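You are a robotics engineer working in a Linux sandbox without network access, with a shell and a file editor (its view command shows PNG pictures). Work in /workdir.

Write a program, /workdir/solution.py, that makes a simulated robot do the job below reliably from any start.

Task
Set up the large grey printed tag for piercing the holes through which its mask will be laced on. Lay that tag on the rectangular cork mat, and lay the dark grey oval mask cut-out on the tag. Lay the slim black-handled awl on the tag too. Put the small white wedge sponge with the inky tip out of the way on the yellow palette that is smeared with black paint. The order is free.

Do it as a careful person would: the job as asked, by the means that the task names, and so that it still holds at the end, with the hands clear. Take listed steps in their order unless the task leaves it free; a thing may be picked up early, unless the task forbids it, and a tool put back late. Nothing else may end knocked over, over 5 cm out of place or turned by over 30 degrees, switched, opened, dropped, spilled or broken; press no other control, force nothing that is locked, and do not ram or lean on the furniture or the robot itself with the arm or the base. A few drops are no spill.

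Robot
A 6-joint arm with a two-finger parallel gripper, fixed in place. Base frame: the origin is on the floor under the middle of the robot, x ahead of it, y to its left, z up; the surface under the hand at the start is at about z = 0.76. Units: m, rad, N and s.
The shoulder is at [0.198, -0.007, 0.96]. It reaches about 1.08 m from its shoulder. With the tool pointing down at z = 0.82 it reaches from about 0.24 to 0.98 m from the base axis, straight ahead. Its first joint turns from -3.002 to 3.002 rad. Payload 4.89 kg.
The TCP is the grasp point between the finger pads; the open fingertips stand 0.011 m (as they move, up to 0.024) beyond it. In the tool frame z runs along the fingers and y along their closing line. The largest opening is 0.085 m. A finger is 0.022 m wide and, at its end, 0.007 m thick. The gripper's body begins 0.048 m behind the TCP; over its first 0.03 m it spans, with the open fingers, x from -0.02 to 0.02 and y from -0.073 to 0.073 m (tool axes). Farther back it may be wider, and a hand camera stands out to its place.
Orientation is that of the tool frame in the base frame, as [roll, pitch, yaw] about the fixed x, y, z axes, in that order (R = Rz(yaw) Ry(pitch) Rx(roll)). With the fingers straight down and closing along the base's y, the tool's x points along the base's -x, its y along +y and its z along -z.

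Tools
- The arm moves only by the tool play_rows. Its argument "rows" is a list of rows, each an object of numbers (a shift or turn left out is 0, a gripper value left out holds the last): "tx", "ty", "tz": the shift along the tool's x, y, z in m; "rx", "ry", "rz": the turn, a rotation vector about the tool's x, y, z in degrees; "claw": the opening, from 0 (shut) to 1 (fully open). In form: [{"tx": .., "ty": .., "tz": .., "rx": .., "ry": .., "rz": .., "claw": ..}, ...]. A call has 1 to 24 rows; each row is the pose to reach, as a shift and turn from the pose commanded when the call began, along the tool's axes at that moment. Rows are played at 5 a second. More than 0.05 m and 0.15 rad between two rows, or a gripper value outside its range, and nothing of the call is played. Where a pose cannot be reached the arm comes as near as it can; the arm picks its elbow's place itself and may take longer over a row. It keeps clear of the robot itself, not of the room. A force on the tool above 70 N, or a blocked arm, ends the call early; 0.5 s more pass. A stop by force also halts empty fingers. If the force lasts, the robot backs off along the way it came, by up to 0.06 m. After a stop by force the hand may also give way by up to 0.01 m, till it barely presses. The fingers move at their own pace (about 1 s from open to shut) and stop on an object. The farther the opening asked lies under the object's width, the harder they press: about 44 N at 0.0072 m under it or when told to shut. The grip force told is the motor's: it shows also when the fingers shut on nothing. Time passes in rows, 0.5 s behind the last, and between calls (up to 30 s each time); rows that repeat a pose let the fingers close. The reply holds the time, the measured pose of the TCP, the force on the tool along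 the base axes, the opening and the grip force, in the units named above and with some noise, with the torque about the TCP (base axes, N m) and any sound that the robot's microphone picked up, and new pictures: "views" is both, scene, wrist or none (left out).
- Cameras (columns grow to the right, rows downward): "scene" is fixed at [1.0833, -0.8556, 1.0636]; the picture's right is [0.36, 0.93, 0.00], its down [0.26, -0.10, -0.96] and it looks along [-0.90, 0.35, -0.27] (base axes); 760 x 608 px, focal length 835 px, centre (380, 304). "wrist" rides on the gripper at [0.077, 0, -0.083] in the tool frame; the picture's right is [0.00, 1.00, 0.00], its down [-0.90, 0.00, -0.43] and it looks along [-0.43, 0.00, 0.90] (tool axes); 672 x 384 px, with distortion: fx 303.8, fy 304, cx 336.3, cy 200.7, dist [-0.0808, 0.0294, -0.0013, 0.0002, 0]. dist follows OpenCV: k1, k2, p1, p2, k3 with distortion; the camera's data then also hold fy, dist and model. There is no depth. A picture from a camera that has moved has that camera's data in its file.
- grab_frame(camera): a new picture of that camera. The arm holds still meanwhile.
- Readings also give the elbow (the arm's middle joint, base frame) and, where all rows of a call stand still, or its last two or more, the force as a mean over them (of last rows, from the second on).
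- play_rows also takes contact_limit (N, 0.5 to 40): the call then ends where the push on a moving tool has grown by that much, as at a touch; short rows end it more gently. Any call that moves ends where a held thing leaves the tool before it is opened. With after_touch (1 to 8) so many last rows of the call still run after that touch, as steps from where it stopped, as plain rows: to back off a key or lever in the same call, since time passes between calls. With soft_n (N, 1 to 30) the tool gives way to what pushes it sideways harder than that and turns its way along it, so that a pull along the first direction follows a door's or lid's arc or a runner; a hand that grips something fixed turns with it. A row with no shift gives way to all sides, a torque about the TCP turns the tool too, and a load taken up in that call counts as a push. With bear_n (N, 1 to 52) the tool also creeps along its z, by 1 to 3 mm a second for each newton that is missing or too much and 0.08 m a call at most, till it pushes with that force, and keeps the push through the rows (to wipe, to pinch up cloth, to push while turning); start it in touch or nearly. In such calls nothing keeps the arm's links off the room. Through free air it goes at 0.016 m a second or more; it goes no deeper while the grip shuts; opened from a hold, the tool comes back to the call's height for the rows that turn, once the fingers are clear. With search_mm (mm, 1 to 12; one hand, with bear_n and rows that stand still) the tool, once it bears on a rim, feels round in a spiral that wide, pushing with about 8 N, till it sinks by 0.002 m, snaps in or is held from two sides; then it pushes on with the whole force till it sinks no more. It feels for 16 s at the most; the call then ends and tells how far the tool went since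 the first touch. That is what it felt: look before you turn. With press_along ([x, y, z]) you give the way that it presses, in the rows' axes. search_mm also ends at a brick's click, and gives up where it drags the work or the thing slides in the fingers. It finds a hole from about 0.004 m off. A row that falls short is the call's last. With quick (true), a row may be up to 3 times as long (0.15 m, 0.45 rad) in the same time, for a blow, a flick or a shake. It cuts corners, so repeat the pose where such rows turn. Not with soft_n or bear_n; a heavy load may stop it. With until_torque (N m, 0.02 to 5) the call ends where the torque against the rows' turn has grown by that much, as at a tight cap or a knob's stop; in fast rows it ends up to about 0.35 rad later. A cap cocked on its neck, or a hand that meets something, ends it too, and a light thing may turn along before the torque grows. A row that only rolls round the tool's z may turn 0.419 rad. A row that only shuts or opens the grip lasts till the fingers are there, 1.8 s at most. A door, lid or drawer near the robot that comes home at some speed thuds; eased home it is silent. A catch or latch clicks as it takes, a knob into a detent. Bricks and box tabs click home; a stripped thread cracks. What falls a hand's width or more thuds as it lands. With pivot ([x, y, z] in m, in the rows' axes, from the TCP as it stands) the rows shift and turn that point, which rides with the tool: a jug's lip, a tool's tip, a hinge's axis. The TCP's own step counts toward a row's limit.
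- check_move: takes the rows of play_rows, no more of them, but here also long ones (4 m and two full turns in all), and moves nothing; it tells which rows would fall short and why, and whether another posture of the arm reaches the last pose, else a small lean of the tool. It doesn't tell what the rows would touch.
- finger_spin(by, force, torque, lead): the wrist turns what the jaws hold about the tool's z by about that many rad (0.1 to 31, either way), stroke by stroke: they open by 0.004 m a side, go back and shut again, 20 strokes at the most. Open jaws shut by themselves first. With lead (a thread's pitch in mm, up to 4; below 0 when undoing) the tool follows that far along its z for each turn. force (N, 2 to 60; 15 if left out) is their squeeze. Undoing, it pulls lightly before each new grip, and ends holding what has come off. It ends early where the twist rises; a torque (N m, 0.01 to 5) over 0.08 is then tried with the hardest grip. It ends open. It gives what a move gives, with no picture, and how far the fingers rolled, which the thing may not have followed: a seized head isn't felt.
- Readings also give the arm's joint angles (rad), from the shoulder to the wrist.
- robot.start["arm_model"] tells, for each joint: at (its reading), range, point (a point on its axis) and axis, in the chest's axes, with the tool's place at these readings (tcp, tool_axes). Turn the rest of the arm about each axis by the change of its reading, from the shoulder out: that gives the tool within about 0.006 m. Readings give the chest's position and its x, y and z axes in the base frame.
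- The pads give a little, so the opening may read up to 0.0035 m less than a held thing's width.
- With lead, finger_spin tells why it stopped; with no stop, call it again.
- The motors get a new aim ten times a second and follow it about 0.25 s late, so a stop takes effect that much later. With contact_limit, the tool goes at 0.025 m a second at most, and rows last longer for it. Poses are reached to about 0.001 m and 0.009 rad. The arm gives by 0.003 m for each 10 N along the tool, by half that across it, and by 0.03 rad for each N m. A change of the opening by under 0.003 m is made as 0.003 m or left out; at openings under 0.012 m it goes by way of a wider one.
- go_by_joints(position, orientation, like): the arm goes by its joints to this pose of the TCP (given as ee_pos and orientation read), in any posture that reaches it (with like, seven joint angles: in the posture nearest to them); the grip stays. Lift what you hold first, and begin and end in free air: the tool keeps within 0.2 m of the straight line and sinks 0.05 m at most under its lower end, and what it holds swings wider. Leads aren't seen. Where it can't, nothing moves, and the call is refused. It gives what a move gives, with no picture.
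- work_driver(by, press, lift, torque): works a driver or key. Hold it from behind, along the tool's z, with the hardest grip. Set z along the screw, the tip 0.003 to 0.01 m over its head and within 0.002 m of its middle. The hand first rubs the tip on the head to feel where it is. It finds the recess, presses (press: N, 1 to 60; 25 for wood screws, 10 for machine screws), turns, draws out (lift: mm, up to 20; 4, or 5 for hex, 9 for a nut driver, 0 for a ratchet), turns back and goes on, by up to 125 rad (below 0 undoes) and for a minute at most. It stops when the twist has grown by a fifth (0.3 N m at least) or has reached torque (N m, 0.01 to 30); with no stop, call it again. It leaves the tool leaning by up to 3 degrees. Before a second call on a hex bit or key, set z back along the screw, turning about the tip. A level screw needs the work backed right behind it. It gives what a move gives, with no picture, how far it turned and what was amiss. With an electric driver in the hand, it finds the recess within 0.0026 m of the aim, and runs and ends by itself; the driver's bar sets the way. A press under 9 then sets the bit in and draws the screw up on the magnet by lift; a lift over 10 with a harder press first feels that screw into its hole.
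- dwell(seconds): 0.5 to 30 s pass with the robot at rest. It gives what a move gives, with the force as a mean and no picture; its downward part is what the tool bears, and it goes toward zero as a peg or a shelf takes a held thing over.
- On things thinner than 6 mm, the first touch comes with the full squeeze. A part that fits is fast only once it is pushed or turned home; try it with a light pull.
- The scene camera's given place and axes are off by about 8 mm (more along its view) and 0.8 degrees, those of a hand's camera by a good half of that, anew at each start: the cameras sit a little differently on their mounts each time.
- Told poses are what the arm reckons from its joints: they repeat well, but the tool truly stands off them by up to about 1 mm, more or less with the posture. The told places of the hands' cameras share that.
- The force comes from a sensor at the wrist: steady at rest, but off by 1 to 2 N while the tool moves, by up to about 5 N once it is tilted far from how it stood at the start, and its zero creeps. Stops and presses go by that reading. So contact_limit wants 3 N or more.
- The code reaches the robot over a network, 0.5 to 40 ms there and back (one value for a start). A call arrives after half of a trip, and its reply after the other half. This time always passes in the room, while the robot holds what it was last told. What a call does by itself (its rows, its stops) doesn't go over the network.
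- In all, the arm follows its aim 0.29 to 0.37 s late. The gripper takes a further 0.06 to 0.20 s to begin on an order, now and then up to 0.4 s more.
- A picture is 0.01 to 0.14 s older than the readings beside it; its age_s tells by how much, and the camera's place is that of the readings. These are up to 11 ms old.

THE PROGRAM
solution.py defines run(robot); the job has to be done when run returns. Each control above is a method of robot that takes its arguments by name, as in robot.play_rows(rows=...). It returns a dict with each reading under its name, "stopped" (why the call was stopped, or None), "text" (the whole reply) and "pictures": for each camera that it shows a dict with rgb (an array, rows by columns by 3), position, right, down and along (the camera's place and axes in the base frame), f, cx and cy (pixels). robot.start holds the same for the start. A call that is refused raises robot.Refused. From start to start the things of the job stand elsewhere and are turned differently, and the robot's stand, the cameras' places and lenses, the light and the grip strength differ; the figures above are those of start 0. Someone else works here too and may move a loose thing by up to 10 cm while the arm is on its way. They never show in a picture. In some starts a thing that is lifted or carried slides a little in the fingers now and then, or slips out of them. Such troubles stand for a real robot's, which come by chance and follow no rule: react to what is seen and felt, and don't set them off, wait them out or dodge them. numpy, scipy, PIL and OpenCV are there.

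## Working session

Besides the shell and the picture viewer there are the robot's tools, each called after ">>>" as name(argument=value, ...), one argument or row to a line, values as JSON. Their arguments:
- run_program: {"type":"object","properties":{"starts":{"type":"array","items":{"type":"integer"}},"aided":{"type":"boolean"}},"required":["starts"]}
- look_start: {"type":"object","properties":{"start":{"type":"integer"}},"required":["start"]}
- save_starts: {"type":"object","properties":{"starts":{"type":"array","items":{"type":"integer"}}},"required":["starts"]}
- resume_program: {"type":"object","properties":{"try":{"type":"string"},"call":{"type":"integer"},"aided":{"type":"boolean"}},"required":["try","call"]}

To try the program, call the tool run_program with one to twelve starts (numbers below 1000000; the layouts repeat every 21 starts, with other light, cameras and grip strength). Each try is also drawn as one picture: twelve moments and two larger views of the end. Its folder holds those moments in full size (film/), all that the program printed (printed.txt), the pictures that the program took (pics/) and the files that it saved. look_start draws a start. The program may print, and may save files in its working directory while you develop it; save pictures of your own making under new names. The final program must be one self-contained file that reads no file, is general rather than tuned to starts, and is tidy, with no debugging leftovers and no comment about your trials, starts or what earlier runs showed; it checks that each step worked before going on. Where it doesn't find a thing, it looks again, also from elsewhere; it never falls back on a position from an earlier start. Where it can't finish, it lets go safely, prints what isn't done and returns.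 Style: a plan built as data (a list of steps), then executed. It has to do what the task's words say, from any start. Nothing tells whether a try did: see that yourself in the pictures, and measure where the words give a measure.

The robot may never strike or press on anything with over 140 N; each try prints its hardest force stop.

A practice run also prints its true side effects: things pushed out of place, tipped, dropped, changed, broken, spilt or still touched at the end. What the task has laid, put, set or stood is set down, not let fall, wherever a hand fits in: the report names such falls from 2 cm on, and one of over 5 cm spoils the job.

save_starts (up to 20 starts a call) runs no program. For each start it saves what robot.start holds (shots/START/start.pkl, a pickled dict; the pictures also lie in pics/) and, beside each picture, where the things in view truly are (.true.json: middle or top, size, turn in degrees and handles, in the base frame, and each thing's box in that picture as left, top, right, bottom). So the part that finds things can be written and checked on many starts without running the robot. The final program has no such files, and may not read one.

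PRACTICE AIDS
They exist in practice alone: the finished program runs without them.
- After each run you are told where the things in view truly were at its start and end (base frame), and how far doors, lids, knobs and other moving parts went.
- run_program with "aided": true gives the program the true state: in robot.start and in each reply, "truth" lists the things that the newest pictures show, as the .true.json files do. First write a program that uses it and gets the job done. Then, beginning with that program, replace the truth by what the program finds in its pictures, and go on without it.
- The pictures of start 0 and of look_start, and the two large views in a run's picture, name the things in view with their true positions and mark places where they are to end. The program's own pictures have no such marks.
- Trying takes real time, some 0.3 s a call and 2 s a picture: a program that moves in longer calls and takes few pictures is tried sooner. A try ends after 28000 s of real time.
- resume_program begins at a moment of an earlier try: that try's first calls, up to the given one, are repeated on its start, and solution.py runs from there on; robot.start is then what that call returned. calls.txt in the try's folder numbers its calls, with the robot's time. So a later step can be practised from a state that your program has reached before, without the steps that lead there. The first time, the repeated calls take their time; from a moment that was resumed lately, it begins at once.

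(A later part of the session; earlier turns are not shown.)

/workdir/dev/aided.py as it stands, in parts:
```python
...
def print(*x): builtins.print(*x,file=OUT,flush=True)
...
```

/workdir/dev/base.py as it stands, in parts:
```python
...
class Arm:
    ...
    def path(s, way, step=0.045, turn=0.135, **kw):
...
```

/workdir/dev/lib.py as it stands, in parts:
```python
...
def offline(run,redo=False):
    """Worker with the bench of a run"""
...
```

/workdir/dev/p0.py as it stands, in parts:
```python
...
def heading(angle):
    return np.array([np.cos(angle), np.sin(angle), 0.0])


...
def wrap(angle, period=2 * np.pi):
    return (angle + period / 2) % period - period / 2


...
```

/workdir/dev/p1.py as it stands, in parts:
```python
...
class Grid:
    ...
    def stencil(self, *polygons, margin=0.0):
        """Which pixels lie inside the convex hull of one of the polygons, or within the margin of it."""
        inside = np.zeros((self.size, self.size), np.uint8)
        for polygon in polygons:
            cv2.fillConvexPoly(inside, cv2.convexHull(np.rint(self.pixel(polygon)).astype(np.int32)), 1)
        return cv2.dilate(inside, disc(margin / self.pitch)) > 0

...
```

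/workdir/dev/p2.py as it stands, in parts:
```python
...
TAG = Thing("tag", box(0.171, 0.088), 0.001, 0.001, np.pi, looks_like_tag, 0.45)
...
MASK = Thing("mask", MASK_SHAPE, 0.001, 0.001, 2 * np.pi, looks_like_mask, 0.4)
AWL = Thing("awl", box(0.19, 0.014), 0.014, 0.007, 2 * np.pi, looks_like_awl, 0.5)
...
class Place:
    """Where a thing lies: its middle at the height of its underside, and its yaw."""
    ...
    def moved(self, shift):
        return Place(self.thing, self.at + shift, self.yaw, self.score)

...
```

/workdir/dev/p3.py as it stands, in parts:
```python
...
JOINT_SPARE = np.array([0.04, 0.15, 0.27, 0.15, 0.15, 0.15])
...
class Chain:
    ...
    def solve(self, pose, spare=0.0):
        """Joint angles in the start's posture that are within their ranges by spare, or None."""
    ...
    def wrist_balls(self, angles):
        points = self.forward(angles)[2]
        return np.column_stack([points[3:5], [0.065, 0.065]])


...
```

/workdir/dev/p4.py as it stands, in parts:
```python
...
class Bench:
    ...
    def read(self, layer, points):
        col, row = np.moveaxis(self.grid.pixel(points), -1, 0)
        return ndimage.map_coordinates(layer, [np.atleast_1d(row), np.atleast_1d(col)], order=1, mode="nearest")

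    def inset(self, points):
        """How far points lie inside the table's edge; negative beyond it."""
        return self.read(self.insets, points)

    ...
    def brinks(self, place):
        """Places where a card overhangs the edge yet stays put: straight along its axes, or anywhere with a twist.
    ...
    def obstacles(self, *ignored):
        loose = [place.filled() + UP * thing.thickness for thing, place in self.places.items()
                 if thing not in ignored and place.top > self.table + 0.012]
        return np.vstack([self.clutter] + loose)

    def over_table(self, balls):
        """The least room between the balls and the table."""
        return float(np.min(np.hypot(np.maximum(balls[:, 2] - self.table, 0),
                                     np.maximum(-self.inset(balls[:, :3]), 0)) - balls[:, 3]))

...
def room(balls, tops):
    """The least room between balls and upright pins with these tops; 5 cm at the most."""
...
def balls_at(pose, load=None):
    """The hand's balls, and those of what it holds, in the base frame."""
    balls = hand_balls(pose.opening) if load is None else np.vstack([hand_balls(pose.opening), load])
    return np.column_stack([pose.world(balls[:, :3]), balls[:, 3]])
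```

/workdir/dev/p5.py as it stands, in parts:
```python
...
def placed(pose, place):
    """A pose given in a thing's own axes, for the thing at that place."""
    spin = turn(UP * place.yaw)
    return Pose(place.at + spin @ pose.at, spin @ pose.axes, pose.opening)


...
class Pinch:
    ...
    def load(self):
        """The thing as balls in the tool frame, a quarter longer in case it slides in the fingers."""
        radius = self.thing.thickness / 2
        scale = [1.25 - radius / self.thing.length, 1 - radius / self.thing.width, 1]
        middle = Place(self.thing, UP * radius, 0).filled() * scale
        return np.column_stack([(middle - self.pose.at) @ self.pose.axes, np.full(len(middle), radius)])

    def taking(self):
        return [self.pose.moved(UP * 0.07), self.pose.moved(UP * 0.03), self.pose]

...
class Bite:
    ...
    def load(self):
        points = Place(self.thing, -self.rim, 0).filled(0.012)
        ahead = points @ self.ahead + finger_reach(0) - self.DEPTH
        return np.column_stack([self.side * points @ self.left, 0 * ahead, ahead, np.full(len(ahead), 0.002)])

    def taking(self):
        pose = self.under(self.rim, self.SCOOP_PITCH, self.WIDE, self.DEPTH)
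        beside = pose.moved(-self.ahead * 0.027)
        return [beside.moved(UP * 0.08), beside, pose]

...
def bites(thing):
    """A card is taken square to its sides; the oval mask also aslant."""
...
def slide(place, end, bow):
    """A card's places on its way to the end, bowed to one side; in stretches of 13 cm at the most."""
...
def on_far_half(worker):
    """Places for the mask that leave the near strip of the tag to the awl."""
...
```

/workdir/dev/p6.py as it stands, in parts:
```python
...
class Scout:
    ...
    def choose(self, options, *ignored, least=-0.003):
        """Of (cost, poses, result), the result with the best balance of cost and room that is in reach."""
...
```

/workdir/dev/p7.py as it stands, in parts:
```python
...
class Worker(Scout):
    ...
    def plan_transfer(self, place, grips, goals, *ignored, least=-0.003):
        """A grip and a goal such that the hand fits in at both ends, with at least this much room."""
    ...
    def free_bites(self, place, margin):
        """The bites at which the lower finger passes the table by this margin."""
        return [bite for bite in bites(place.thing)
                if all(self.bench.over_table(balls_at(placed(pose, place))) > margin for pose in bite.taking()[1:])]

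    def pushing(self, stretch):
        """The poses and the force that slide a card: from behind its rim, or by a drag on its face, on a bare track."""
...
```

```bash
cd /workdir; sed -n 1,86p runs/051_start175/out.txt | grep -v '  pic\|hold' | cut -c1-170; echo ------; grep -v '  pic\|hold\|push F' runs/047_start175/out.txt | cut -c1-170 | sed -n 8,110p | grep -n 'TROUBLE\|moved\|==\|plan'
```

```text
table 0.7603 [ 0.0038  0.0011 -0.0073 -0.0017 -0.0089  0.0107]
  survey mat 0.93 [ 0.6655 -0.6153  0.7603] 45 err 1mm
  survey palette 0.63 [ 0.3035 -0.7593  0.7603] -2 err 4mm
  survey tag 0.86 [ 0.4203 -0.5173  0.7603] 133 err 0mm
  survey mask 0.90 [ 0.425  -0.6648  0.8033] -45 err 1mm
  survey awl 0.86 [ 0.1947 -0.4533  0.7603] -121 err 10mm
  survey sponge 0.55 [ 0.2215 -0.5865  0.7603] -12 err 9mm
== lay the tag on the mat  t=70.3
  spot mat 0.86 [ 0.6655 -0.6153  0.7603] 45 err 1mm
  spot tag 0.86 [ 0.4203 -0.5173  0.7603] 133 err 0mm
  spot tag 0.86 [ 0.4203 -0.5173  0.7603] 133 err 0mm
slide cost 1.0 effort 1.0 to [ 0.279 -0.369] twist 0 stretches 2 F 3.5
  spot awl 0.88 [ 0.1939 -0.4533  0.7603] -121 err 10mm
  spot awl 0.88 [ 0.1939 -0.4533  0.7603] -121 err 10mm
plan awl room 0.0140 cost 0.0051 grip cost 0.0000
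confirm awl 0.92
took awl 0.014 28.0
     [moved call 55] awl [ 0.189 -0.462  0.767] -> [ 0.189 -0.461  0.795] -122.0 1
travel [ 0.224 -0.513  0.811] lift 0.00 aside 0.00 room 0.025
over awl 0.014 28.4
touch dz -0.0001 [-0.4, -0.5, 1.0]
     [moved call 63] awl [ 0.189 -0.461  0.795] -> [ 0.215 -0.512  0.767] 168.0 9
  spot tag 0.86 [ 0.4203 -0.5181  0.7603] 133 err 1mm
slide cost 1.0 effort 1.0 to [ 0.279 -0.369] twist 0 stretches 2 F 3.5
  spot awl 0.90 [ 0.2254 -0.514   0.7603] 168 err 11mm
  spot sponge 0.77 [ 0.2245 -0.5865  0.7603] -19 err 6mm
confirm tag 0.98
   push F 0.2 z 0.7842
   push F 3.5 z 0.7842
   push F 3.2 z 0.7841
     [moved call 76] printed tag [ 0.42  -0.517  0.761] -> [ 0.322 -0.471  0.761] -131.0 0
  spot tag 0.86 [ 0.3217 -0.4714  0.7603] 139 err 1mm
slide cost 0.6 effort 0.6 to [ 0.235 -0.395] twist 0 stretches 1 F 3.5
  spot awl 0.89 [ 0.2254 -0.514   0.7603] 168 err 11mm
  spot awl 0.89 [ 0.2254 -0.514   0.7603] 168 err 11mm
plan awl room 0.0140 cost 0.0093 grip cost 0.0000
confirm awl 0.76
took awl 0.0135 0.1
     [moved call 85] awl [ 0.215 -0.512  0.767] -> [ 0.215 -0.511  0.795] 168.0 9
travel [ 0.405 -0.424  0.811] lift 0.00 aside 0.00 room 0.025
over awl 0.0135 27.6
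touch dz -0.0002 [0.7, -0.7, 1.2]
     [moved call 93] awl [ 0.215 -0.511  0.795] -> [ 0.399 -0.418  0.767] 133.0 9
  spot tag 0.87 [ 0.3217 -0.4714  0.7603] 139 err 1mm
slide cost 0.6 effort 0.6 to [ 0.235 -0.395] twist 0 stretches 1 F 3.5
  spot awl 0.92 [ 0.4062 -0.4262  0.7603] 134 err 11mm
  spot sponge 0.70 [ 0.2253 -0.588   0.7603] -22 err 5mm
confirm tag 0.97
   push F 0.5 z 0.7843
   push F 3.1 z 0.7844
   push F 2.5 z 0.7842
     [moved call 104] printed tag [ 0.322 -0.471  0.761] -> [ 0.236 -0.395  0.761] -132.0 0
  spot tag 0.85 [ 0.2356 -0.3955  0.7603] 138 err 1mm
plan tag room 0.0140 cost 0.0025 bite 228 -0.049 -1 lay -45
confirm tag 0.88
took tag 0.0011 20.4
travel [ 0.607 -0.622  0.858] lift 0.00 aside 0.00 room 0.025
over tag 0.0011 21.0
     [moved call 112] printed tag [ 0.236 -0.395  0.761] -> [ 0.668 -0.622  0.826] -47.0 42
confirm mat 0.79
touch dz 0.0009 [0.5, -1.8, 2.4]
     [moved call 121] printed tag [ 0.668 -0.622  0.826] -> [ 0.666 -0.616  0.769] -44.0 0
  spot mat 0.86 [ 0.6655 -0.6161  0.7603] 45 err 1mm
  spot tag 0.76 [ 0.6663 -0.6153  0.7683] 47 err 1mm
overhang tag -0.0106
== lay the mask on the tag  t=334.3
------
1:== lay the tag on the mat  t=74.3
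8:plan awl room 0.0140 cost 0.0051 grip cost 0.0000
10:TROUBLE stopped in row 6: the force on the tool changed by as much as was asked; the commanded pose now lies on the row's line, as far along as the tool got
11:     [moved call 60] awl [ 0.189 -0.462  0.767] -> [ 0.136 -0.504  0.767] -127.0 27
19:     [moved call 78] printed tag [ 0.42  -0.517  0.761] -> [ 0.35  -0.442  0.761] -137.0 0
25:     [moved call 91] printed tag [ 0.35  -0.442  0.761] -> [ 0.278 -0.365  0.761] -137.0 0
27:plan tag room 0.0140 cost 0.0025 bite 223 -0.049 -1 lay -45
32:     [moved call 99] printed tag [ 0.278 -0.365  0.761] -> [ 0.669 -0.622  0.826] -48.0 42
35:     [moved call 108] printed tag [ 0.669 -0.622  0.826] -> [ 0.667 -0.62   0.769] -44.0 0
39:== lay the mask on the tag  t=315.2
42:plan mask room 0.0122 cost 0.0127 bite 315 0 -1 lay -134
47:     [moved call 121] mask cut-out [ 0.424 -0.665  0.804] -> [ 0.672 -0.635  0.819] 136.0 42
50:     [moved call 129] mask cut-out [ 0.672 -0.635  0.819] -> [ 0.673 -0.635  0.77 ] 136.0 0
54:== lay the awl on the tag  t=376.4
57:plan awl room 0.0140 cost 0.0050 grip cost 0.0000
62:     [moved call 142] awl [ 0.136 -0.504  0.767] -> [ 0.64  -0.608  0.802] -134.0 29
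65:     [moved call 150] awl [ 0.64  -0.608  0.802] -> [ 0.639 -0.607  0.776] -135.0 27
69:== lay the sponge on the palette  t=441.4
72:plan sponge room 0.0105 cost 0.0036 grip cost 0.0036
77:     [moved call 164] wedge sponge [ 0.23  -0.588  0.767] -> [ 0.294 -0.751  0.797] None None
80:     [moved call 171] wedge sponge [ 0.294 -0.751  0.797] -> [ 0.294 -0.751  0.775] None None
84:== lay the tag on the mat  t=494.1
88:== lay the mask on the tag  t=504.5
92:== lay the awl on the tag  t=504.5
96:== lay the sponge on the palette  t=504.5
```

```bash
cd /workdir; cat dev/p3.py
```

```text
# --------------------------------------------------------------------- arm

JOINT_SPARE = np.array([0.04, 0.15, 0.27, 0.15, 0.15, 0.15])
MAST_ANGLE = -1.85       # turned farther than this, the first joint brings the arm against the robot's mast
PLATE_REACH, PLATE_DEPTH = 0.3, 0.085    # a wrist this near and this far under the shoulder meets the base plate


@dataclass
class Pose:
    """The TCP's place, the tool's axes and the opening of the fingers."""
    at: np.ndarray
    axes: np.ndarray
    opening: float

    def moved(self, shift):
        return Pose(self.at + shift, self.axes, self.opening)

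    def opened(self, opening):
        return Pose(self.at, self.axes, opening)

    def world(self, points):
        return self.at + points @ self.axes.T

    def is_near(self, other, distance, angle):
        shift, rotation = self.at - other.at, turn_between(self.axes, other.axes)
        return np.linalg.norm(shift) < distance and np.linalg.norm(rotation) < angle


def downward(yaw):
    """Fingers straight down, the camera on the side that yaw points to."""
    return np.column_stack([heading(yaw), heading(yaw - np.pi / 2), -UP])


def slanted(yaw, pitch, side):
    """One finger over the other, pointing along yaw and down by pitch; side +1 has the camera on the left."""
    x, z = side * heading(yaw + np.pi / 2), heading(yaw) * np.cos(pitch) - UP * np.sin(pitch)
    return np.column_stack([x, np.cross(z, x), z])


def finger_reach(opening):
    """How far the fingertips stand beyond the TCP; they swing on links."""
    return np.sqrt(0.0575 ** 2 - (0.037 - (FULL_OPENING - opening) / 2) ** 2) - 0.033


def hand_balls(opening):
    """The hand as balls (x, y, z, radius) in the tool frame."""
    half, tip = opening / 2, finger_reach(opening)
    finger = [(x, half + 0.004, tip - back, 0.005) for x in (-0.006, 0.006) for back in (0.005, 0.015, 0.025)]
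    finger += [(0, half + 0.011, tip - 0.04, 0.014), (0, 0.6 * half + 0.03, tip - 0.065, 0.017),
               (0, 0.056, -0.068, 0.018)]
    balls = finger + [(x, -y, z, r) for x, y, z, r in finger]
    balls += [(0, 0, -0.085, 0.04), (0, 0, -0.125, 0.042), (0, 0, -0.17, 0.042)]
    balls += [(0.08, 0, -0.094, 0.024), (0.05, 0, -0.108, 0.012)]
    balls += [(-0.046, 0, -0.085, 0.019), (-0.046, 0, -0.103, 0.019)]
    return np.array(balls)


class Chain:
    """The arm's kinematics, from the model that the robot gives."""

    def __init__(self, start):
        model = start["arm_model"]
        chest, chest_axes = np.array(start["chest position"]), np.array(start["chest axes"])
        real = [k for k, axis in enumerate(model["axis"]) if np.any(axis)]
        self.real, self.home = real, np.array(model["at"])[real]
        self.low, self.high = np.array(model["range"])[real].T
        self.low[0] = max(self.low[0], MAST_ANGLE)
        self.points = chest + np.array(model["point"])[real] @ chest_axes
        self.axes = np.array(model["axis"])[real] @ chest_axes
        self.axes /= np.linalg.norm(self.axes, axis=1, keepdims=True)
        self.tcp = chest + np.array(model["tcp"]) @ chest_axes
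        self.tool = Rotation.from_euler("xyz", start["orientation"]).as_matrix()
        self.base = at_height(self.points[0], 0)

    def forward(self, angles):
        """The TCP, the tool's axes, and each joint's point and axis."""
        rotation, shift, points, axes = np.eye(3), np.zeros(3), [], []
        for step, point, axis in zip(turn(self.axes * (angles - self.home)[:, None]), self.points, self.axes):
            points.append(rotation @ point + shift)
            axes.append(rotation @ axis)
            rotation = rotation @ step
            shift = points[-1] - rotation @ point
        return rotation @ self.tcp + shift, rotation @ self.tool, np.array(points), np.array(axes)

    def solve(self, pose, spare=0.0):
        """Joint angles in the start's posture that are within their ranges by spare, or None."""
        angles = self.home.copy()
        angles[0] += wrap(bearing(pose.at - self.base) - bearing(self.tcp - self.base))
        axes = self.forward(angles)[1]
        angles[5] += turn_between(axes, pose.axes)[2]
        for _ in range(30):
            tcp, axes, points, joint_axes = self.forward(angles)
            error = np.concatenate([pose.at - tcp, axes @ turn_between(axes, pose.axes)])
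            if np.abs(error).max() < 1e-4:
                angles[5] = wrap(angles[5])
                in_range = np.all((angles > self.low + spare) & (angles < self.high - spare))
                on_plate = gap(points[3], self.base) < PLATE_REACH and points[3, 2] < points[0, 2] - PLATE_DEPTH
                return angles if in_range and not on_plate else None
            jacobian = np.vstack([np.cross(joint_axes, tcp - points).T, joint_axes.T])
            change = np.linalg.solve(jacobian.T @ jacobian + 1e-5 * np.eye(6), jacobian.T @ error)
            angles += change * min(1.0, 0.4 / np.abs(change).max())
            angles[2] = max(angles[2], 0.02)
        return None

    def reaches(self, *poses):
        return all(self.solve(pose, JOINT_SPARE) is not None for pose in poses)

    def wrist_balls(self, angles):
        points = self.forward(angles)[2]
        return np.column_stack([points[3:5], [0.065, 0.065]])


class Arm:
    """Moves the tool through poses given in the base frame."""

    def __init__(self, robot):
        self.robot = robot
        self.chain = Chain(robot.start)
        self.reading = robot.start
        self.aim = self.pose
        self.blocked = []

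    @property
    def pose(self):
        axes = Rotation.from_euler("xyz", self.reading["orientation"]).as_matrix()
        return Pose(np.array(self.reading["ee_pos"]), axes, min(self.reading["opening"], FULL_OPENING))

    @property
    def angles(self):
        return np.array(self.reading["joint angles"])[self.chain.real]

    def raised(self, pose, floor):
        """The pose lifted toward the floor as far as the arm reaches, and its joint angles."""
        for rise in np.linspace(max(floor - pose.at[2], 0), 0, 6):
            angles = self.chain.solve(pose.moved(UP * rise), JOINT_SPARE / 2)
            if angles is not None:
                return pose.moved(UP * rise), angles
        return pose, self.angles

    def settle(self):
        """Reckon further moves from where the tool really is."""
        self.aim = self.pose.opened(self.aim.opening)

    def steps(self, way, stride, swing):
        poses, last = [], self.aim
        for pose in way:
            rotation = turn_between(last.axes, pose.axes)
            count = int(max(np.linalg.norm(pose.at - last.at) / stride, np.linalg.norm(rotation) / swing)) + 1
            for part in np.arange(1, count + 1) / count:
                poses.append(Pose(last.at + (pose.at - last.at) * part, last.axes @ turn(rotation * part),
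                                  last.opening + (pose.opening - last.opening) * part))
            last = pose
        return poses

    def row(self, pose):
        shift = (pose.at - self.aim.at) @ self.aim.axes
        rotation = np.degrees(turn_between(self.aim.axes, pose.axes))
        values = (*shift, *rotation, np.clip(pose.opening / FULL_OPENING, 0, 1))
        return dict(zip(("tx", "ty", "tz", "rx", "ry", "rz", "claw"), map(float, values)))

    def play(self, way, stride=0.04, swing=0.13, **options):
        """Go through the poses; returns why the robot stopped early, or None."""
        poses = self.steps(way, stride, swing)
        for first in range(0, len(poses), 24):
            part = poses[first:first + 24]
            self.reading = self.robot.play_rows(rows=[self.row(pose) for pose in part], **options)
            self.aim = part[-1]
            stopped = self.reading["stopped"]
            if not stopped and not self.pose.is_near(self.aim, 0.01, 0.08):
                stopped = "the arm fell short"
            if stopped:
                self.settle()
                return stopped
        return None

    def move(self, *way, **options):
        """Like play, but an early stop is trouble."""
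        stopped = self.play(way, **options)
        if stopped and "left the tool" in stopped:
            raise Slip(stopped)
        if stopped:
            self.blocked.append(self.pose)
            raise Trouble(stopped)

    def leave_mast(self):
        """Turn the first joint into the range that is planned with."""
        angles = self.angles
        if angles[0] < self.chain.low[0] + JOINT_SPARE[0]:
            angles[0] = self.chain.low[0] + 2 * JOINT_SPARE[0]
            self.move(Pose(*self.chain.forward(angles)[:2], self.aim.opening))

    def set_opening(self, opening):
        self.move(*[self.aim.opened(opening)] * 3)
```

```bash
cd /workdir; cat > /tmp/dbg.py <<'E'
exec(open('/workdir/dev/lib.py').read())
w,L,V=offline('051_start175')
b=w.bench
b.places[TAG]=Place(TAG,np.array([0.6663,-0.6161,0.7683]),np.radians(47))
b.places[MASK]=place=Place(MASK,np.array([0.425,-0.7085,0.7603]),np.radians(-43))
b.places[AWL]=Place(AWL,np.array([0.4062,-0.4262,0.7603]),np.radians(134))
goals=list(on_far_half(w))
hazards=b.hazards(place)
t=time.time()
for effort,end,margin in sorted(b.brinks(place),key=lambda x:x[0])[:40]:
    grips=w.free_bites(end,margin)
    plan=w.plan_transfer(end,grips,goals,AWL)
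    s=''
    for bow in (0,0.04,-0.04,0.08,-0.08):
        st=slide(place,end,bow); way=sum(st,[])
        swept=b.grid.stencil(*(np.vstack([a.outline,c.outline]) for a,c in zip(way,way[1:])))
        s+=' | %.1f %s'%(hazards[swept].sum(),''.join('1' if w.pushing(x) else '0' for x in st))
    print('%.2f'%effort,np.round(end.at[:2],3),round(np.degrees(end.yaw-place.yaw)),bool(plan),s)
print(time.time()-t)
for d in range(0,360,30):
    print(d,[bool(w.pushing(slide(place,place.moved(heading(np.radians(d))*l),0)[0])) for l in (0.03,0.06,0.1)])
E
python3 /tmp/dbg.py
```

```text
1.82 [ 0.158 -0.46 ] 0 False  | 10.8 011 | 14.3 1001 | 9.1 0111 | 30.9 1011 | 8.8 0111
1.85 [ 0.154 -0.456] 0 False  | 11.3 011 | 14.2 1011 | 9.1 0111 | 30.4 1001 | 8.9 0111
1.88 [ 0.151 -0.453] 0 False  | 10.8 011 | 14.3 1011 | 9.1 0111 | 30.5 1011 | 8.9 0111
1.90 [ 0.147 -0.449] 0 False  | 10.8 011 | 14.3 1011 | 9.3 0111 | 30.3 1011 | 8.9 0111
2.89 [ 0.165 -0.434] 0 False  | 10.1 011 | 13.1 0011 | 9.2 0111 | 23.9 1011 | 8.3 0111
2.89 [ 0.167 -0.432] 0 False  | 10.5 011 | 13.0 0011 | 9.1 0111 | 23.3 1011 | 8.3 0111
2.89 [ 0.197 -0.406] 0 False  | 9.6 011 | 11.4 0011 | 9.3 0111 | 15.4 1011 | 7.5 1111
2.90 [ 0.199 -0.404] 0 False  | 9.5 011 | 11.5 0111 | 9.2 0111 | 15.3 1011 | 7.4 1111
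2.90 [ 0.137 -0.46 ] 0 False  | 11.6 011 | 14.9 1011 | 9.1 0111 | 34.7 1011 | 9.3 0111
2.90 [ 0.133 -0.464] 0 False  | 11.7 011 | 15.2 1001 | 9.4 0111 | 35.8 1011 | 9.5 0111
2.91 [ 0.227 -0.382] 0 False  | 9.0 011 | 10.5 0111 | 8.8 0111 | 13.5 1011 | 7.5 1111
2.92 [ 0.237 -0.374] 0 False  | 8.6 011 | 10.4 0111 | 8.4 0111 | 13.3 1011 | 7.5 1111
2.93 [ 0.107 -0.49 ] 0 False  | 12.5 000 | 23.2 1011 | 10.3 0111 | 48.1 1001 | 9.3 0111
2.93 [ 0.105 -0.492] 0 False  | 12.9 000 | 24.8 1011 | 10.2 0111 | 49.8 1001 | 9.4 0111
2.94 [ 0.257 -0.358] 0 False  | 8.8 011 | 9.6 0111 | 7.8 0111 | 12.1 0111 | 7.5 0111
2.97 [ 0.277 -0.344] 0 False  | 8.9 0111 | 9.4 0111 | 7.5 0111 | 11.2 0111 | 7.5 0111
2.97 [ 0.077 -0.524] 0 False  | 21.3 0001 | 41.1 1001 | 14.5 0111 | 62.4 1001 | 11.8 0111
2.98 [ 0.287 -0.338] 0 False  | 9.1 0111 | 9.3 0111 | 7.5 0111 | 11.1 0111 | 7.5 0111
3.01 [ 0.055 -0.552] 0 False  | 23.8 1001 | 41.4 1000 | 19.8 0001 | 77.2 1000 | 16.0 0111
3.01 [ 0.047 -0.57 ] 0 False  | 27.2 1001 | 46.0 1000 | 19.9 0001 | 93.6 1001 | 17.8 0111
3.02 [ 0.317 -0.32 ] 0 False  | 8.9 0111 | 8.5 0111 | 7.4 0111 | 10.1 0111 | 7.5 0111
3.03 [ 0.325 -0.314] 0 False  | 8.7 0111 | 8.6 0111 | 7.4 0111 | 10.1 0111 | 7.5 0111
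3.06 [ 0.033 -0.584] 0 False  | 30.2 1001 | 53.9 1000 | 18.5 0001 | 107.9 1000 | 18.4 0101
3.07 [ 0.347 -0.302] 0 False  | 8.1 0111 | 8.7 0111 | 7.4 0111 | 9.6 0111 | 7.8 0111
3.11 [ 0.017 -0.604] 0 False  | 40.3 1001 | 75.3 1000 | 18.9 0001 | 131.8 1000 | 19.7 0011
3.12 [ 0.013 -0.612] 0 False  | 49.7 1000 | 85.5 1000 | 22.1 1001 | 138.3 1000 | 22.0 0001
3.13 [ 0.377 -0.284] 0 False  | 7.7 0111 | 8.8 0111 | 7.7 0111 | 9.2 0111 | 18.0 0111
3.19 [ 0.407 -0.27 ] 0 False  | 12.2 1111 | 12.4 0111 | 17.9 0111 | 11.9 0111 | 32.4 0111
3.22 [-0.013 -0.642] 0 False  | 81.6 1000 | 121.4 1000 | 51.3 1000 | 149.9 10000 | 33.0 00011
3.24 [ 0.165 -0.434] -20 False  | 10.5 011 | 13.1 0011 | 9.0 0111 | 23.4 1011 | 8.3 0111
3.24 [ 0.165 -0.434] 20 False  | 10.2 011 | 13.3 0011 | 9.2 0111 | 24.2 1011 | 8.3 0111
3.24 [ 0.167 -0.432] -20 False  | 10.2 011 | 13.0 0011 | 9.0 0111 | 22.1 1011 | 8.2 0111
3.24 [ 0.167 -0.432] 20 False  | 10.3 011 | 13.1 0011 | 9.2 0111 | 23.8 1011 | 8.2 0111
3.24 [ 0.197 -0.406] -20 False  | 9.5 011 | 11.5 0011 | 9.1 0111 | 15.5 1001 | 7.4 1111
3.24 [ 0.197 -0.406] 20 False  | 9.6 011 | 11.9 0111 | 9.5 0111 | 15.8 1011 | 7.5 0111
3.24 [-0.019 -0.644] 0 False  | 84.0 1000 | 125.0 1000 | 53.4 1000 | 147.0 10000 | 33.6 00011
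3.24 [ 0.199 -0.404] -20 False  | 9.7 011 | 11.6 0111 | 8.9 0111 | 15.3 1011 | 7.4 1111
3.24 [ 0.199 -0.404] 20 False  | 9.4 011 | 11.8 0111 | 9.7 0111 | 15.7 1001 | 7.5 0111
3.25 [ 0.137 -0.46 ] -20 False  | 11.0 011 | 14.7 1011 | 9.6 0111 | 34.6 1011 | 9.2 0111
3.25 [ 0.137 -0.46 ] 20 False  | 11.3 011 | 15.3 1011 | 9.3 0111 | 34.8 1011 | 9.4 0111
18.844162225723267
0 [True, True, False]
30 [True, False, False]
60 [True, False, False]
90 [True, False, False]
120 [False, False, False]
150 [False, False, False]
180 [True, True, True]
210 [True, True, True]
240 [True, True, True]
270 [True, True, True]
300 [True, True, True]
330 [True, True, False]
```

```bash
cd /workdir; cat > /tmp/dbg.py <<'E'
exec(open('/workdir/dev/lib.py').read())
w,L,V=offline('051_start175')
b=w.bench
b.places[TAG]=Place(TAG,np.array([0.6663,-0.6161,0.7683]),np.radians(47))
b.places[MASK]=place=Place(MASK,np.array([0.425,-0.7085,0.7603]),np.radians(-43))
b.places[AWL]=Place(AWL,np.array([0.4062,-0.4262,0.7603]),np.radians(134))
goals=list(on_far_half(w))
print(MASK.length,MASK.width,len(goals))
for effort,end,margin in sorted(b.brinks(place),key=lambda x:x[0])[:30]:
    grips=w.free_bites(end,margin)
    best=max(min(b.over_table(balls_at(placed(p,end))) for p in bite.taking()[1:]) for bite in bites(MASK))
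    ok=[bool(w.choose([(0,[placed(p,end) for p in g.taking()],True)],MASK,AWL)) for g in grips]
    print('%.2f'%effort,np.round(end.at[:2],3),round(np.degrees(end.yaw-place.yaw)),margin,'inset %.3f'%b.inset(end.at)[0],len(grips),'%.4f'%best,ok, bool(w.plan_transfer(None,grips,goals,AWL)) if grips else None)
E
python3 /tmp/dbg.py; grep -l 'mask.*slide\|slide cost' runs/0[3-4]*/out.txt | head -0; grep -n 'def trace' -A25 dev/p2.py | head -0
```

```text
0.076 0.051 72
1.82 [ 0.158 -0.46 ] 0 0.012 inset 0.027 0 -0.0007 [] None
1.85 [ 0.154 -0.456] 0 0.012 inset 0.022 0 0.0042 [] None
1.88 [ 0.151 -0.453] 0 0.012 inset 0.017 0 0.0092 [] None
1.90 [ 0.147 -0.449] 0 0.006 inset 0.012 14 0.0142 [False, False, False, False, False, False, False, False, False, False, False, False, False, False] True
2.89 [ 0.165 -0.434] 0 0.006 inset 0.013 14 0.0131 [False, False, False, False, False, False, False, False, False, False, False, False, False, False] True
2.89 [ 0.167 -0.432] 0 0.006 inset 0.013 14 0.0131 [False, False, False, False, False, False, False, False, False, False, False, False, False, False] True
2.89 [ 0.197 -0.406] 0 0.006 inset 0.013 14 0.0123 [False, False, False, False, False, False, False, False, False, False, False, False, False, False] True
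2.90 [ 0.199 -0.404] 0 0.006 inset 0.013 14 0.0130 [False, False, False, False, False, False, False, False, False, False, False, False, False, False] True
2.90 [ 0.137 -0.46 ] 0 0.006 inset 0.013 14 0.0138 [False, False, False, False, False, False, False, False, False, False, False, False, False, False] True
2.90 [ 0.133 -0.464] 0 0.006 inset 0.013 14 0.0138 [False, False, False, False, False, False, False, False, False, False, False, False, False, False] True
2.91 [ 0.227 -0.382] 0 0.006 inset 0.013 12 0.0123 [False, False, False, False, False, False, False, False, False, False, False, False] True
2.92 [ 0.237 -0.374] 0 0.006 inset 0.013 12 0.0130 [False, False, False, False, False, False, False, False, False, False, False, False] True
2.93 [ 0.107 -0.49 ] 0 0.006 inset 0.013 14 0.0138 [False, False, False, False, False, False, False, False, False, False, False, False, False, False] True
2.93 [ 0.105 -0.492] 0 0.006 inset 0.013 14 0.0142 [False, False, False, False, False, False, False, False, False, False, False, False, False, False] True
2.94 [ 0.257 -0.358] 0 0.006 inset 0.013 14 0.0134 [False, False, False, False, False, False, False, False, False, False, False, False, False, False] True
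2.97 [ 0.277 -0.344] 0 0.006 inset 0.013 14 0.0134 [False, False, False, False, False, False, False, False, False, False, False, False, False, False] True
2.97 [ 0.077 -0.524] 0 0.006 inset 0.013 14 0.0129 [False, False, False, False, False, False, False, False, False, False, False, False, False, False] True
2.98 [ 0.287 -0.338] 0 0.006 inset 0.013 10 0.0130 [False, False, False, False, False, False, False, False, False, False] True
3.01 [ 0.055 -0.552] 0 0.006 inset 0.013 16 0.0133 [False, False, False, False, False, False, False, False, False, False, False, False, False, False, False, False] True
3.01 [ 0.047 -0.57 ] 0 0.006 inset 0.013 8 0.0109 [False, False, False, False, False, False, False, False] True
3.02 [ 0.317 -0.32 ] 0 0.006 inset 0.013 8 0.0123 [False, False, False, False, False, False, False, False] True
3.03 [ 0.325 -0.314] 0 0.006 inset 0.013 12 0.0134 [False, False, False, False, False, False, False, False, False, False, False, False] True
3.06 [ 0.033 -0.584] 0 0.006 inset 0.013 12 0.0131 [False, False, False, False, False, False, False, False, False, False, False, False] True
3.07 [ 0.347 -0.302] 0 0.006 inset 0.013 8 0.0130 [False, False, False, False, False, False, False, False] True
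3.11 [ 0.017 -0.604] 0 0.006 inset 0.013 12 0.0133 [False, False, False, False, False, False, False, False, False, False, False, False] True
3.12 [ 0.013 -0.612] 0 0.006 inset 0.013 8 0.0133 [False, False, False, False, False, False, False, False] True
3.13 [ 0.377 -0.284] 0 0.006 inset 0.013 12 0.0132 [False, False, False, False, False, False, False, False, False, False, False, False] True
3.19 [ 0.407 -0.27 ] 0 0.006 inset 0.013 6 0.0132 [False, False, False, False, False, False] True
3.22 [-0.013 -0.642] 0 0.006 inset 0.013 4 0.0081 [False, False, False, False] True
3.24 [ 0.165 -0.434] -20 0.006 inset 0.013 8 0.0134 [False, False, False, False, False, False, False, False] True
```

```bash
cd /workdir; cat > /tmp/dbg.py <<'E'
exec(open('/workdir/dev/lib.py').read())
w,L,V=offline('051_start175')
b=w.bench; ch=w.arm.chain
print(ch.base,ch.low,ch.high)
b.places[TAG]=Place(TAG,np.array([0.6663,-0.6161,0.7683]),np.radians(47))
b.places[MASK]=place=Place(MASK,np.array([0.425,-0.7085,0.7603]),np.radians(-43))
b.places[AWL]=Place(AWL,np.array([0.4062,-0.4262,0.7603]),np.radians(134))
goals=list(on_far_half(w))
tops=b.obstacles(MASK,AWL)
br=sorted(b.brinks(place),key=lambda x:x[0])
def why(p):
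    if room(balls_at(p),tops)<-0.003: return 'room'
    q=ch.solve(p,JOINT_SPARE)
    if q is not None: return 'ok' if b.over_table(ch.wrist_balls(q))>0 else 'wrist'
    q=ch.solve(p,-10)
    if q is None: return 'plate/none'
    return 'j'+''.join(str(i) for i in np.nonzero((q<ch.low+JOINT_SPARE)|(q>ch.high-JOINT_SPARE))[0])
for i in (3,6,12,17,25):
    effort,end,margin=br[i]
    print(np.round(end.at[:2],3))
    for g in w.free_bites(end,margin):
        print('  ',round(np.degrees(wrap(g.yaw+end.yaw))),round(g.aside,3),g.side,[why(placed(p,end)) for p in g.taking()])
n=0
for effort,end,margin in br:
    grips=w.free_bites(end,margin)
    ok=[g for g in grips if w.choose([(0,[placed(p,end) for p in g.taking()],True)],MASK,AWL)]
    if ok: print('%.2f'%effort,np.round(end.at[:2],3),round(np.degrees(end.yaw-place.yaw)),[(round(np.degrees(wrap(g.yaw+end.yaw))),round(g.aside,3),g.side) for g in ok],bool(w.plan_transfer(end,ok,goals,AWL)))
E
time python3 /tmp/dbg.py
```

```text
[0.0601   0.000112 0.      ] [-1.85    -1.65806  0.03491 -1.15192 -2.96706 -3.05433] [2.96706 1.95477 2.86234 4.76475 2.96706 3.05433]
[ 0.147 -0.449]
   -43 0 -1 ['j025', 'j025', 'j025']
   -43 0.017 -1 ['j025', 'j025', 'j025']
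   -43 -0.017 -1 ['j025', 'j025', 'j025']
   -43 0.013 -1 ['j025', 'j025', 'j025']
   -43 -0.013 -1 ['j025', 'j025', 'j025']
   -43 0 1 ['j02', 'j02', 'j02']
   -43 0.017 1 ['j02', 'j02', 'j02']
   -43 -0.017 1 ['j02', 'j02', 'j02']
   -43 0.013 1 ['j02', 'j02', 'j02']
   -43 -0.013 1 ['j02', 'j02', 'j02']
   2 0.019 -1 ['j0', 'j0', 'j0']
   2 0.019 1 ['j0', 'j0', 'j0']
   -88 -0.019 -1 ['j023', 'plate/none', 'plate/none']
   -88 -0.019 1 ['j023', 'plate/none', 'plate/none']
[ 0.197 -0.406]
   -43 0 -1 ['j025', 'j025', 'j025']
   -43 0.017 -1 ['j025', 'j025', 'j025']
   -43 -0.017 -1 ['j025', 'j025', 'j025']
   -43 0.013 -1 ['j025', 'j025', 'j025']
   -43 -0.013 -1 ['j025', 'j025', 'j025']
   -43 0 1 ['j02', 'j02', 'j02']
   -43 0.017 1 ['j02', 'j02', 'j02']
   -43 -0.017 1 ['j02', 'j02', 'j02']
   -43 0.013 1 ['j02', 'j02', 'j02']
   -43 -0.013 1 ['j02', 'j02', 'j02']
   2 0.019 -1 ['j0', 'j0', 'j0']
   2 0.019 1 ['j0', 'j0', 'j0']
   -88 -0.019 -1 ['j23', 'plate/none', 'plate/none']
   -88 -0.019 1 ['j23', 'plate/none', 'plate/none']
[ 0.107 -0.49 ]
   -43 0 -1 ['j025', 'j025', 'j05']
   -43 0.017 -1 ['j025', 'j025', 'j025']
   -43 -0.017 -1 ['j05', 'j05', 'j05']
   -43 0.013 -1 ['j025', 'j025', 'j025']
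   -43 -0.013 -1 ['j05', 'j05', 'j05']
   -43 0 1 ['j02', 'j02', 'j0']
   -43 0.017 1 ['j02', 'j02', 'j02']
   -43 -0.017 1 ['j0', 'j0', 'j0']
   -43 0.013 1 ['j02', 'j02', 'j02']
   -43 -0.013 1 ['j0', 'j0', 'j0']
   2 0.019 -1 ['j0', 'j0', 'j0']
   2 0.019 1 ['j0', 'j0', 'j0']
   -88 -0.019 -1 ['j02', 'plate/none', 'plate/none']
   -88 -0.019 1 ['j02', 'plate/none', 'plate/none']
[ 0.287 -0.338]
   -43 0 -1 ['plate/none', 'j01235', 'j023']
   -43 0.017 -1 ['plate/none', 'j01235', 'plate/none']
   -43 0.013 -1 ['j025', 'j01235', 'j023']
   -43 -0.013 -1 ['plate/none', 'j01235', 'j023']
   -43 0 1 ['plate/none', 'j0123', 'j023']
   -43 0.017 1 ['plate/none', 'j0123', 'plate/none']
   -43 0.013 1 ['j02', 'j0123', 'j023']
   -43 -0.013 1 ['plate/none', 'j0123', 'j023']
   -88 -0.019 -1 ['j2', 'plate/none', 'plate/none']
   -88 -0.019 1 ['j2', 'plate/none', 'plate/none']
[ 0.013 -0.612]
   -43 0 -1 ['j05', 'j05', 'j05']
   -43 -0.017 -1 ['j05', 'j05', 'j05']
   -43 0.013 -1 ['j05', 'j05', 'j05']
   -43 -0.013 -1 ['j05', 'j05', 'j05']
   -43 0 1 ['j0', 'j0', 'j0']
   -43 -0.017 1 ['j0', 'j0', 'j0']
   -43 0.013 1 ['j0', 'j0', 'j0']
   -43 -0.013 1 ['j0', 'j0', 'j0']
3.38 [ 0.325 -0.314] 20 [(-113, np.float64(-0.025), -1), (-113, np.float64(-0.025), 1)] True
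3.42 [ 0.347 -0.302] 20 [(-113, np.float64(-0.025), -1), (-113, np.float64(-0.025), 1)] True
3.78 [ 0.473 -0.224] -20 [(27, np.float64(0.025), -1), (27, np.float64(0.025), 1)] True
real	0m15.207s
user	0m15.266s
sys	0m0.265s
```

```bash
cd /workdir; python3 - <<'E'
import glob,re,os
for d in sorted(glob.glob('runs/0[2-5]*')):
    f=d+'/out.txt'
    if not os.path.exists(f): continue
    T=open(f).read()
    m=T.split('== lay the mask on the tag')
    if len(m)<2: continue
    part=m[1].split('== lay the awl')[0]
    if 'slide cost' in part or 'no way to slide' in part:
        nd=open(d+'/printed.txt').read() if os.path.exists(d+'/printed.txt') else ''
        print(d[5:],'TEST' if 'TEST' in T else 'real','strokes',part.count('slide cost'),'FAIL' if 'Not done' in nd else 'ok',[l.strip()[8:60] for l in part.split('\n') if 'TROUBLE' in l][:3])
E
ls runs | wc -l; python3 - <<'E'
import pickle,glob,json
for n in range(21):
    f=glob.glob(f'/workdir/shots/{n}/pics/*scene.true.json') or glob.glob(f'/workdir/shots/{n}/*scene.true.json')
    t=json.load(open(f[0]))
    t=t if isinstance(t,list) else t.get('things',t)
    d={x['name']:x.get('centre',x.get('top')) for x in t}
    print(n,d.get('mask cut-out'),d.get('printed tag'),d.get('awl'))
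E
```

```text
025_start135 TEST strokes 5 ok ['test: the held thing left the tool']
026_start134 TEST strokes 14 FAIL ['test: the held thing left the tool', 'stopped in row 9: the held thing left the tool; the ', 'the arm fell short']
026_start135 TEST strokes 5 ok ['test: the held thing left the tool']
026_start136 TEST strokes 15 FAIL ['test: the held thing left the tool', 'stopped in row 4: the force on the tool passed its l', 'the arm fell short']
026_start137 TEST strokes 7 FAIL ['test: the held thing left the tool', 'stopped in row 3: the force on the tool passed its l', 'the arm fell short']
029_start137 real strokes 10 FAIL ['the mask has been moved', 'the arm fell short', 'the arm fell short']
032_start137 real strokes 1 FAIL ['the arm fell short', 'the arm fell short', 'the arm fell short']
034_start137 real strokes 6 ok []
035_start147 TEST strokes 5 ok ['test: the held thing left the tool']
035_start148 TEST strokes 7 ok ['test: the held thing left the tool', 'stopped in row 12: the force on the tool changed by ']
035_start149 TEST strokes 6 ok ['test: the held thing left the tool', 'stopped in row 12: the force on the tool changed by ']
035_start150 TEST strokes 9 ok ['test: the held thing left the tool', 'stopped in row 12: the force on the tool changed by ']
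051_start175 real strokes 0 FAIL ['the mask is not in the fingers', "there is no way to slide the mask to the table's edg", "there is no way to slide the mask to the table's edg"]
141
0 [0.424, -0.665, 0.804] [0.42, -0.517, 0.761] [0.159, -0.488, 0.767]
1 [0.424, -0.665, 0.804] [0.42, -0.517, 0.761] [0.177, -0.501, 0.767]
2 [0.495, -0.665, 0.804] [0.491, -0.517, 0.761] [0.27, -0.519, 0.767]
3 [0.424, -0.665, 0.804] [0.42, -0.517, 0.761] [0.161, -0.486, 0.767]
4 [0.424, -0.665, 0.804] [0.42, -0.517, 0.761] [0.151, -0.5, 0.767]
5 [0.424, -0.665, 0.804] [0.42, -0.517, 0.761] [0.121, -0.589, 0.767]
6 [0.46, -0.629, 0.804] [0.455, -0.482, 0.761] [0.196, -0.468, 0.767]
7 [0.424, -0.665, 0.804] [0.42, -0.517, 0.761] [0.189, -0.462, 0.767]
8 [0.495, -0.665, 0.804] [0.491, -0.517, 0.761] [0.257, -0.443, 0.767]
9 [0.53, -0.629, 0.804] [0.526, -0.482, 0.761] [0.361, -0.45, 0.767]
10 [0.46, -0.629, 0.804] [0.455, -0.482, 0.761] [0.212, -0.438, 0.767]
11 [0.53, -0.7, 0.804] [0.526, -0.552, 0.761] [0.287, -0.574, 0.767]
12 [0.424, -0.665, 0.804] [0.42, -0.517, 0.761] [0.272, -0.498, 0.767]
13 [0.495, -0.665, 0.804] [0.491, -0.517, 0.761] [0.258, -0.486, 0.767]
14 [0.424, -0.665, 0.804] [0.42, -0.517, 0.761] [0.18, -0.483, 0.767]
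15 [0.495, -0.735, 0.804] [0.491, -0.588, 0.761] [0.19, -0.608, 0.767]
16 [0.495, -0.594, 0.804] [0.491, -0.446, 0.761] [0.207, -0.419, 0.767]
17 [0.424, -0.665, 0.804] [0.42, -0.517, 0.761] [0.205, -0.512, 0.767]
18 [0.46, -0.629, 0.804] [0.455, -0.482, 0.761] [0.191, -0.471, 0.767]
19 [0.424, -0.665, 0.804] [0.42, -0.517, 0.761] [0.226, -0.472, 0.767]
20 [0.424, -0.594, 0.804] [0.42, -0.446, 0.761] [0.221, -0.393, 0.767]
```

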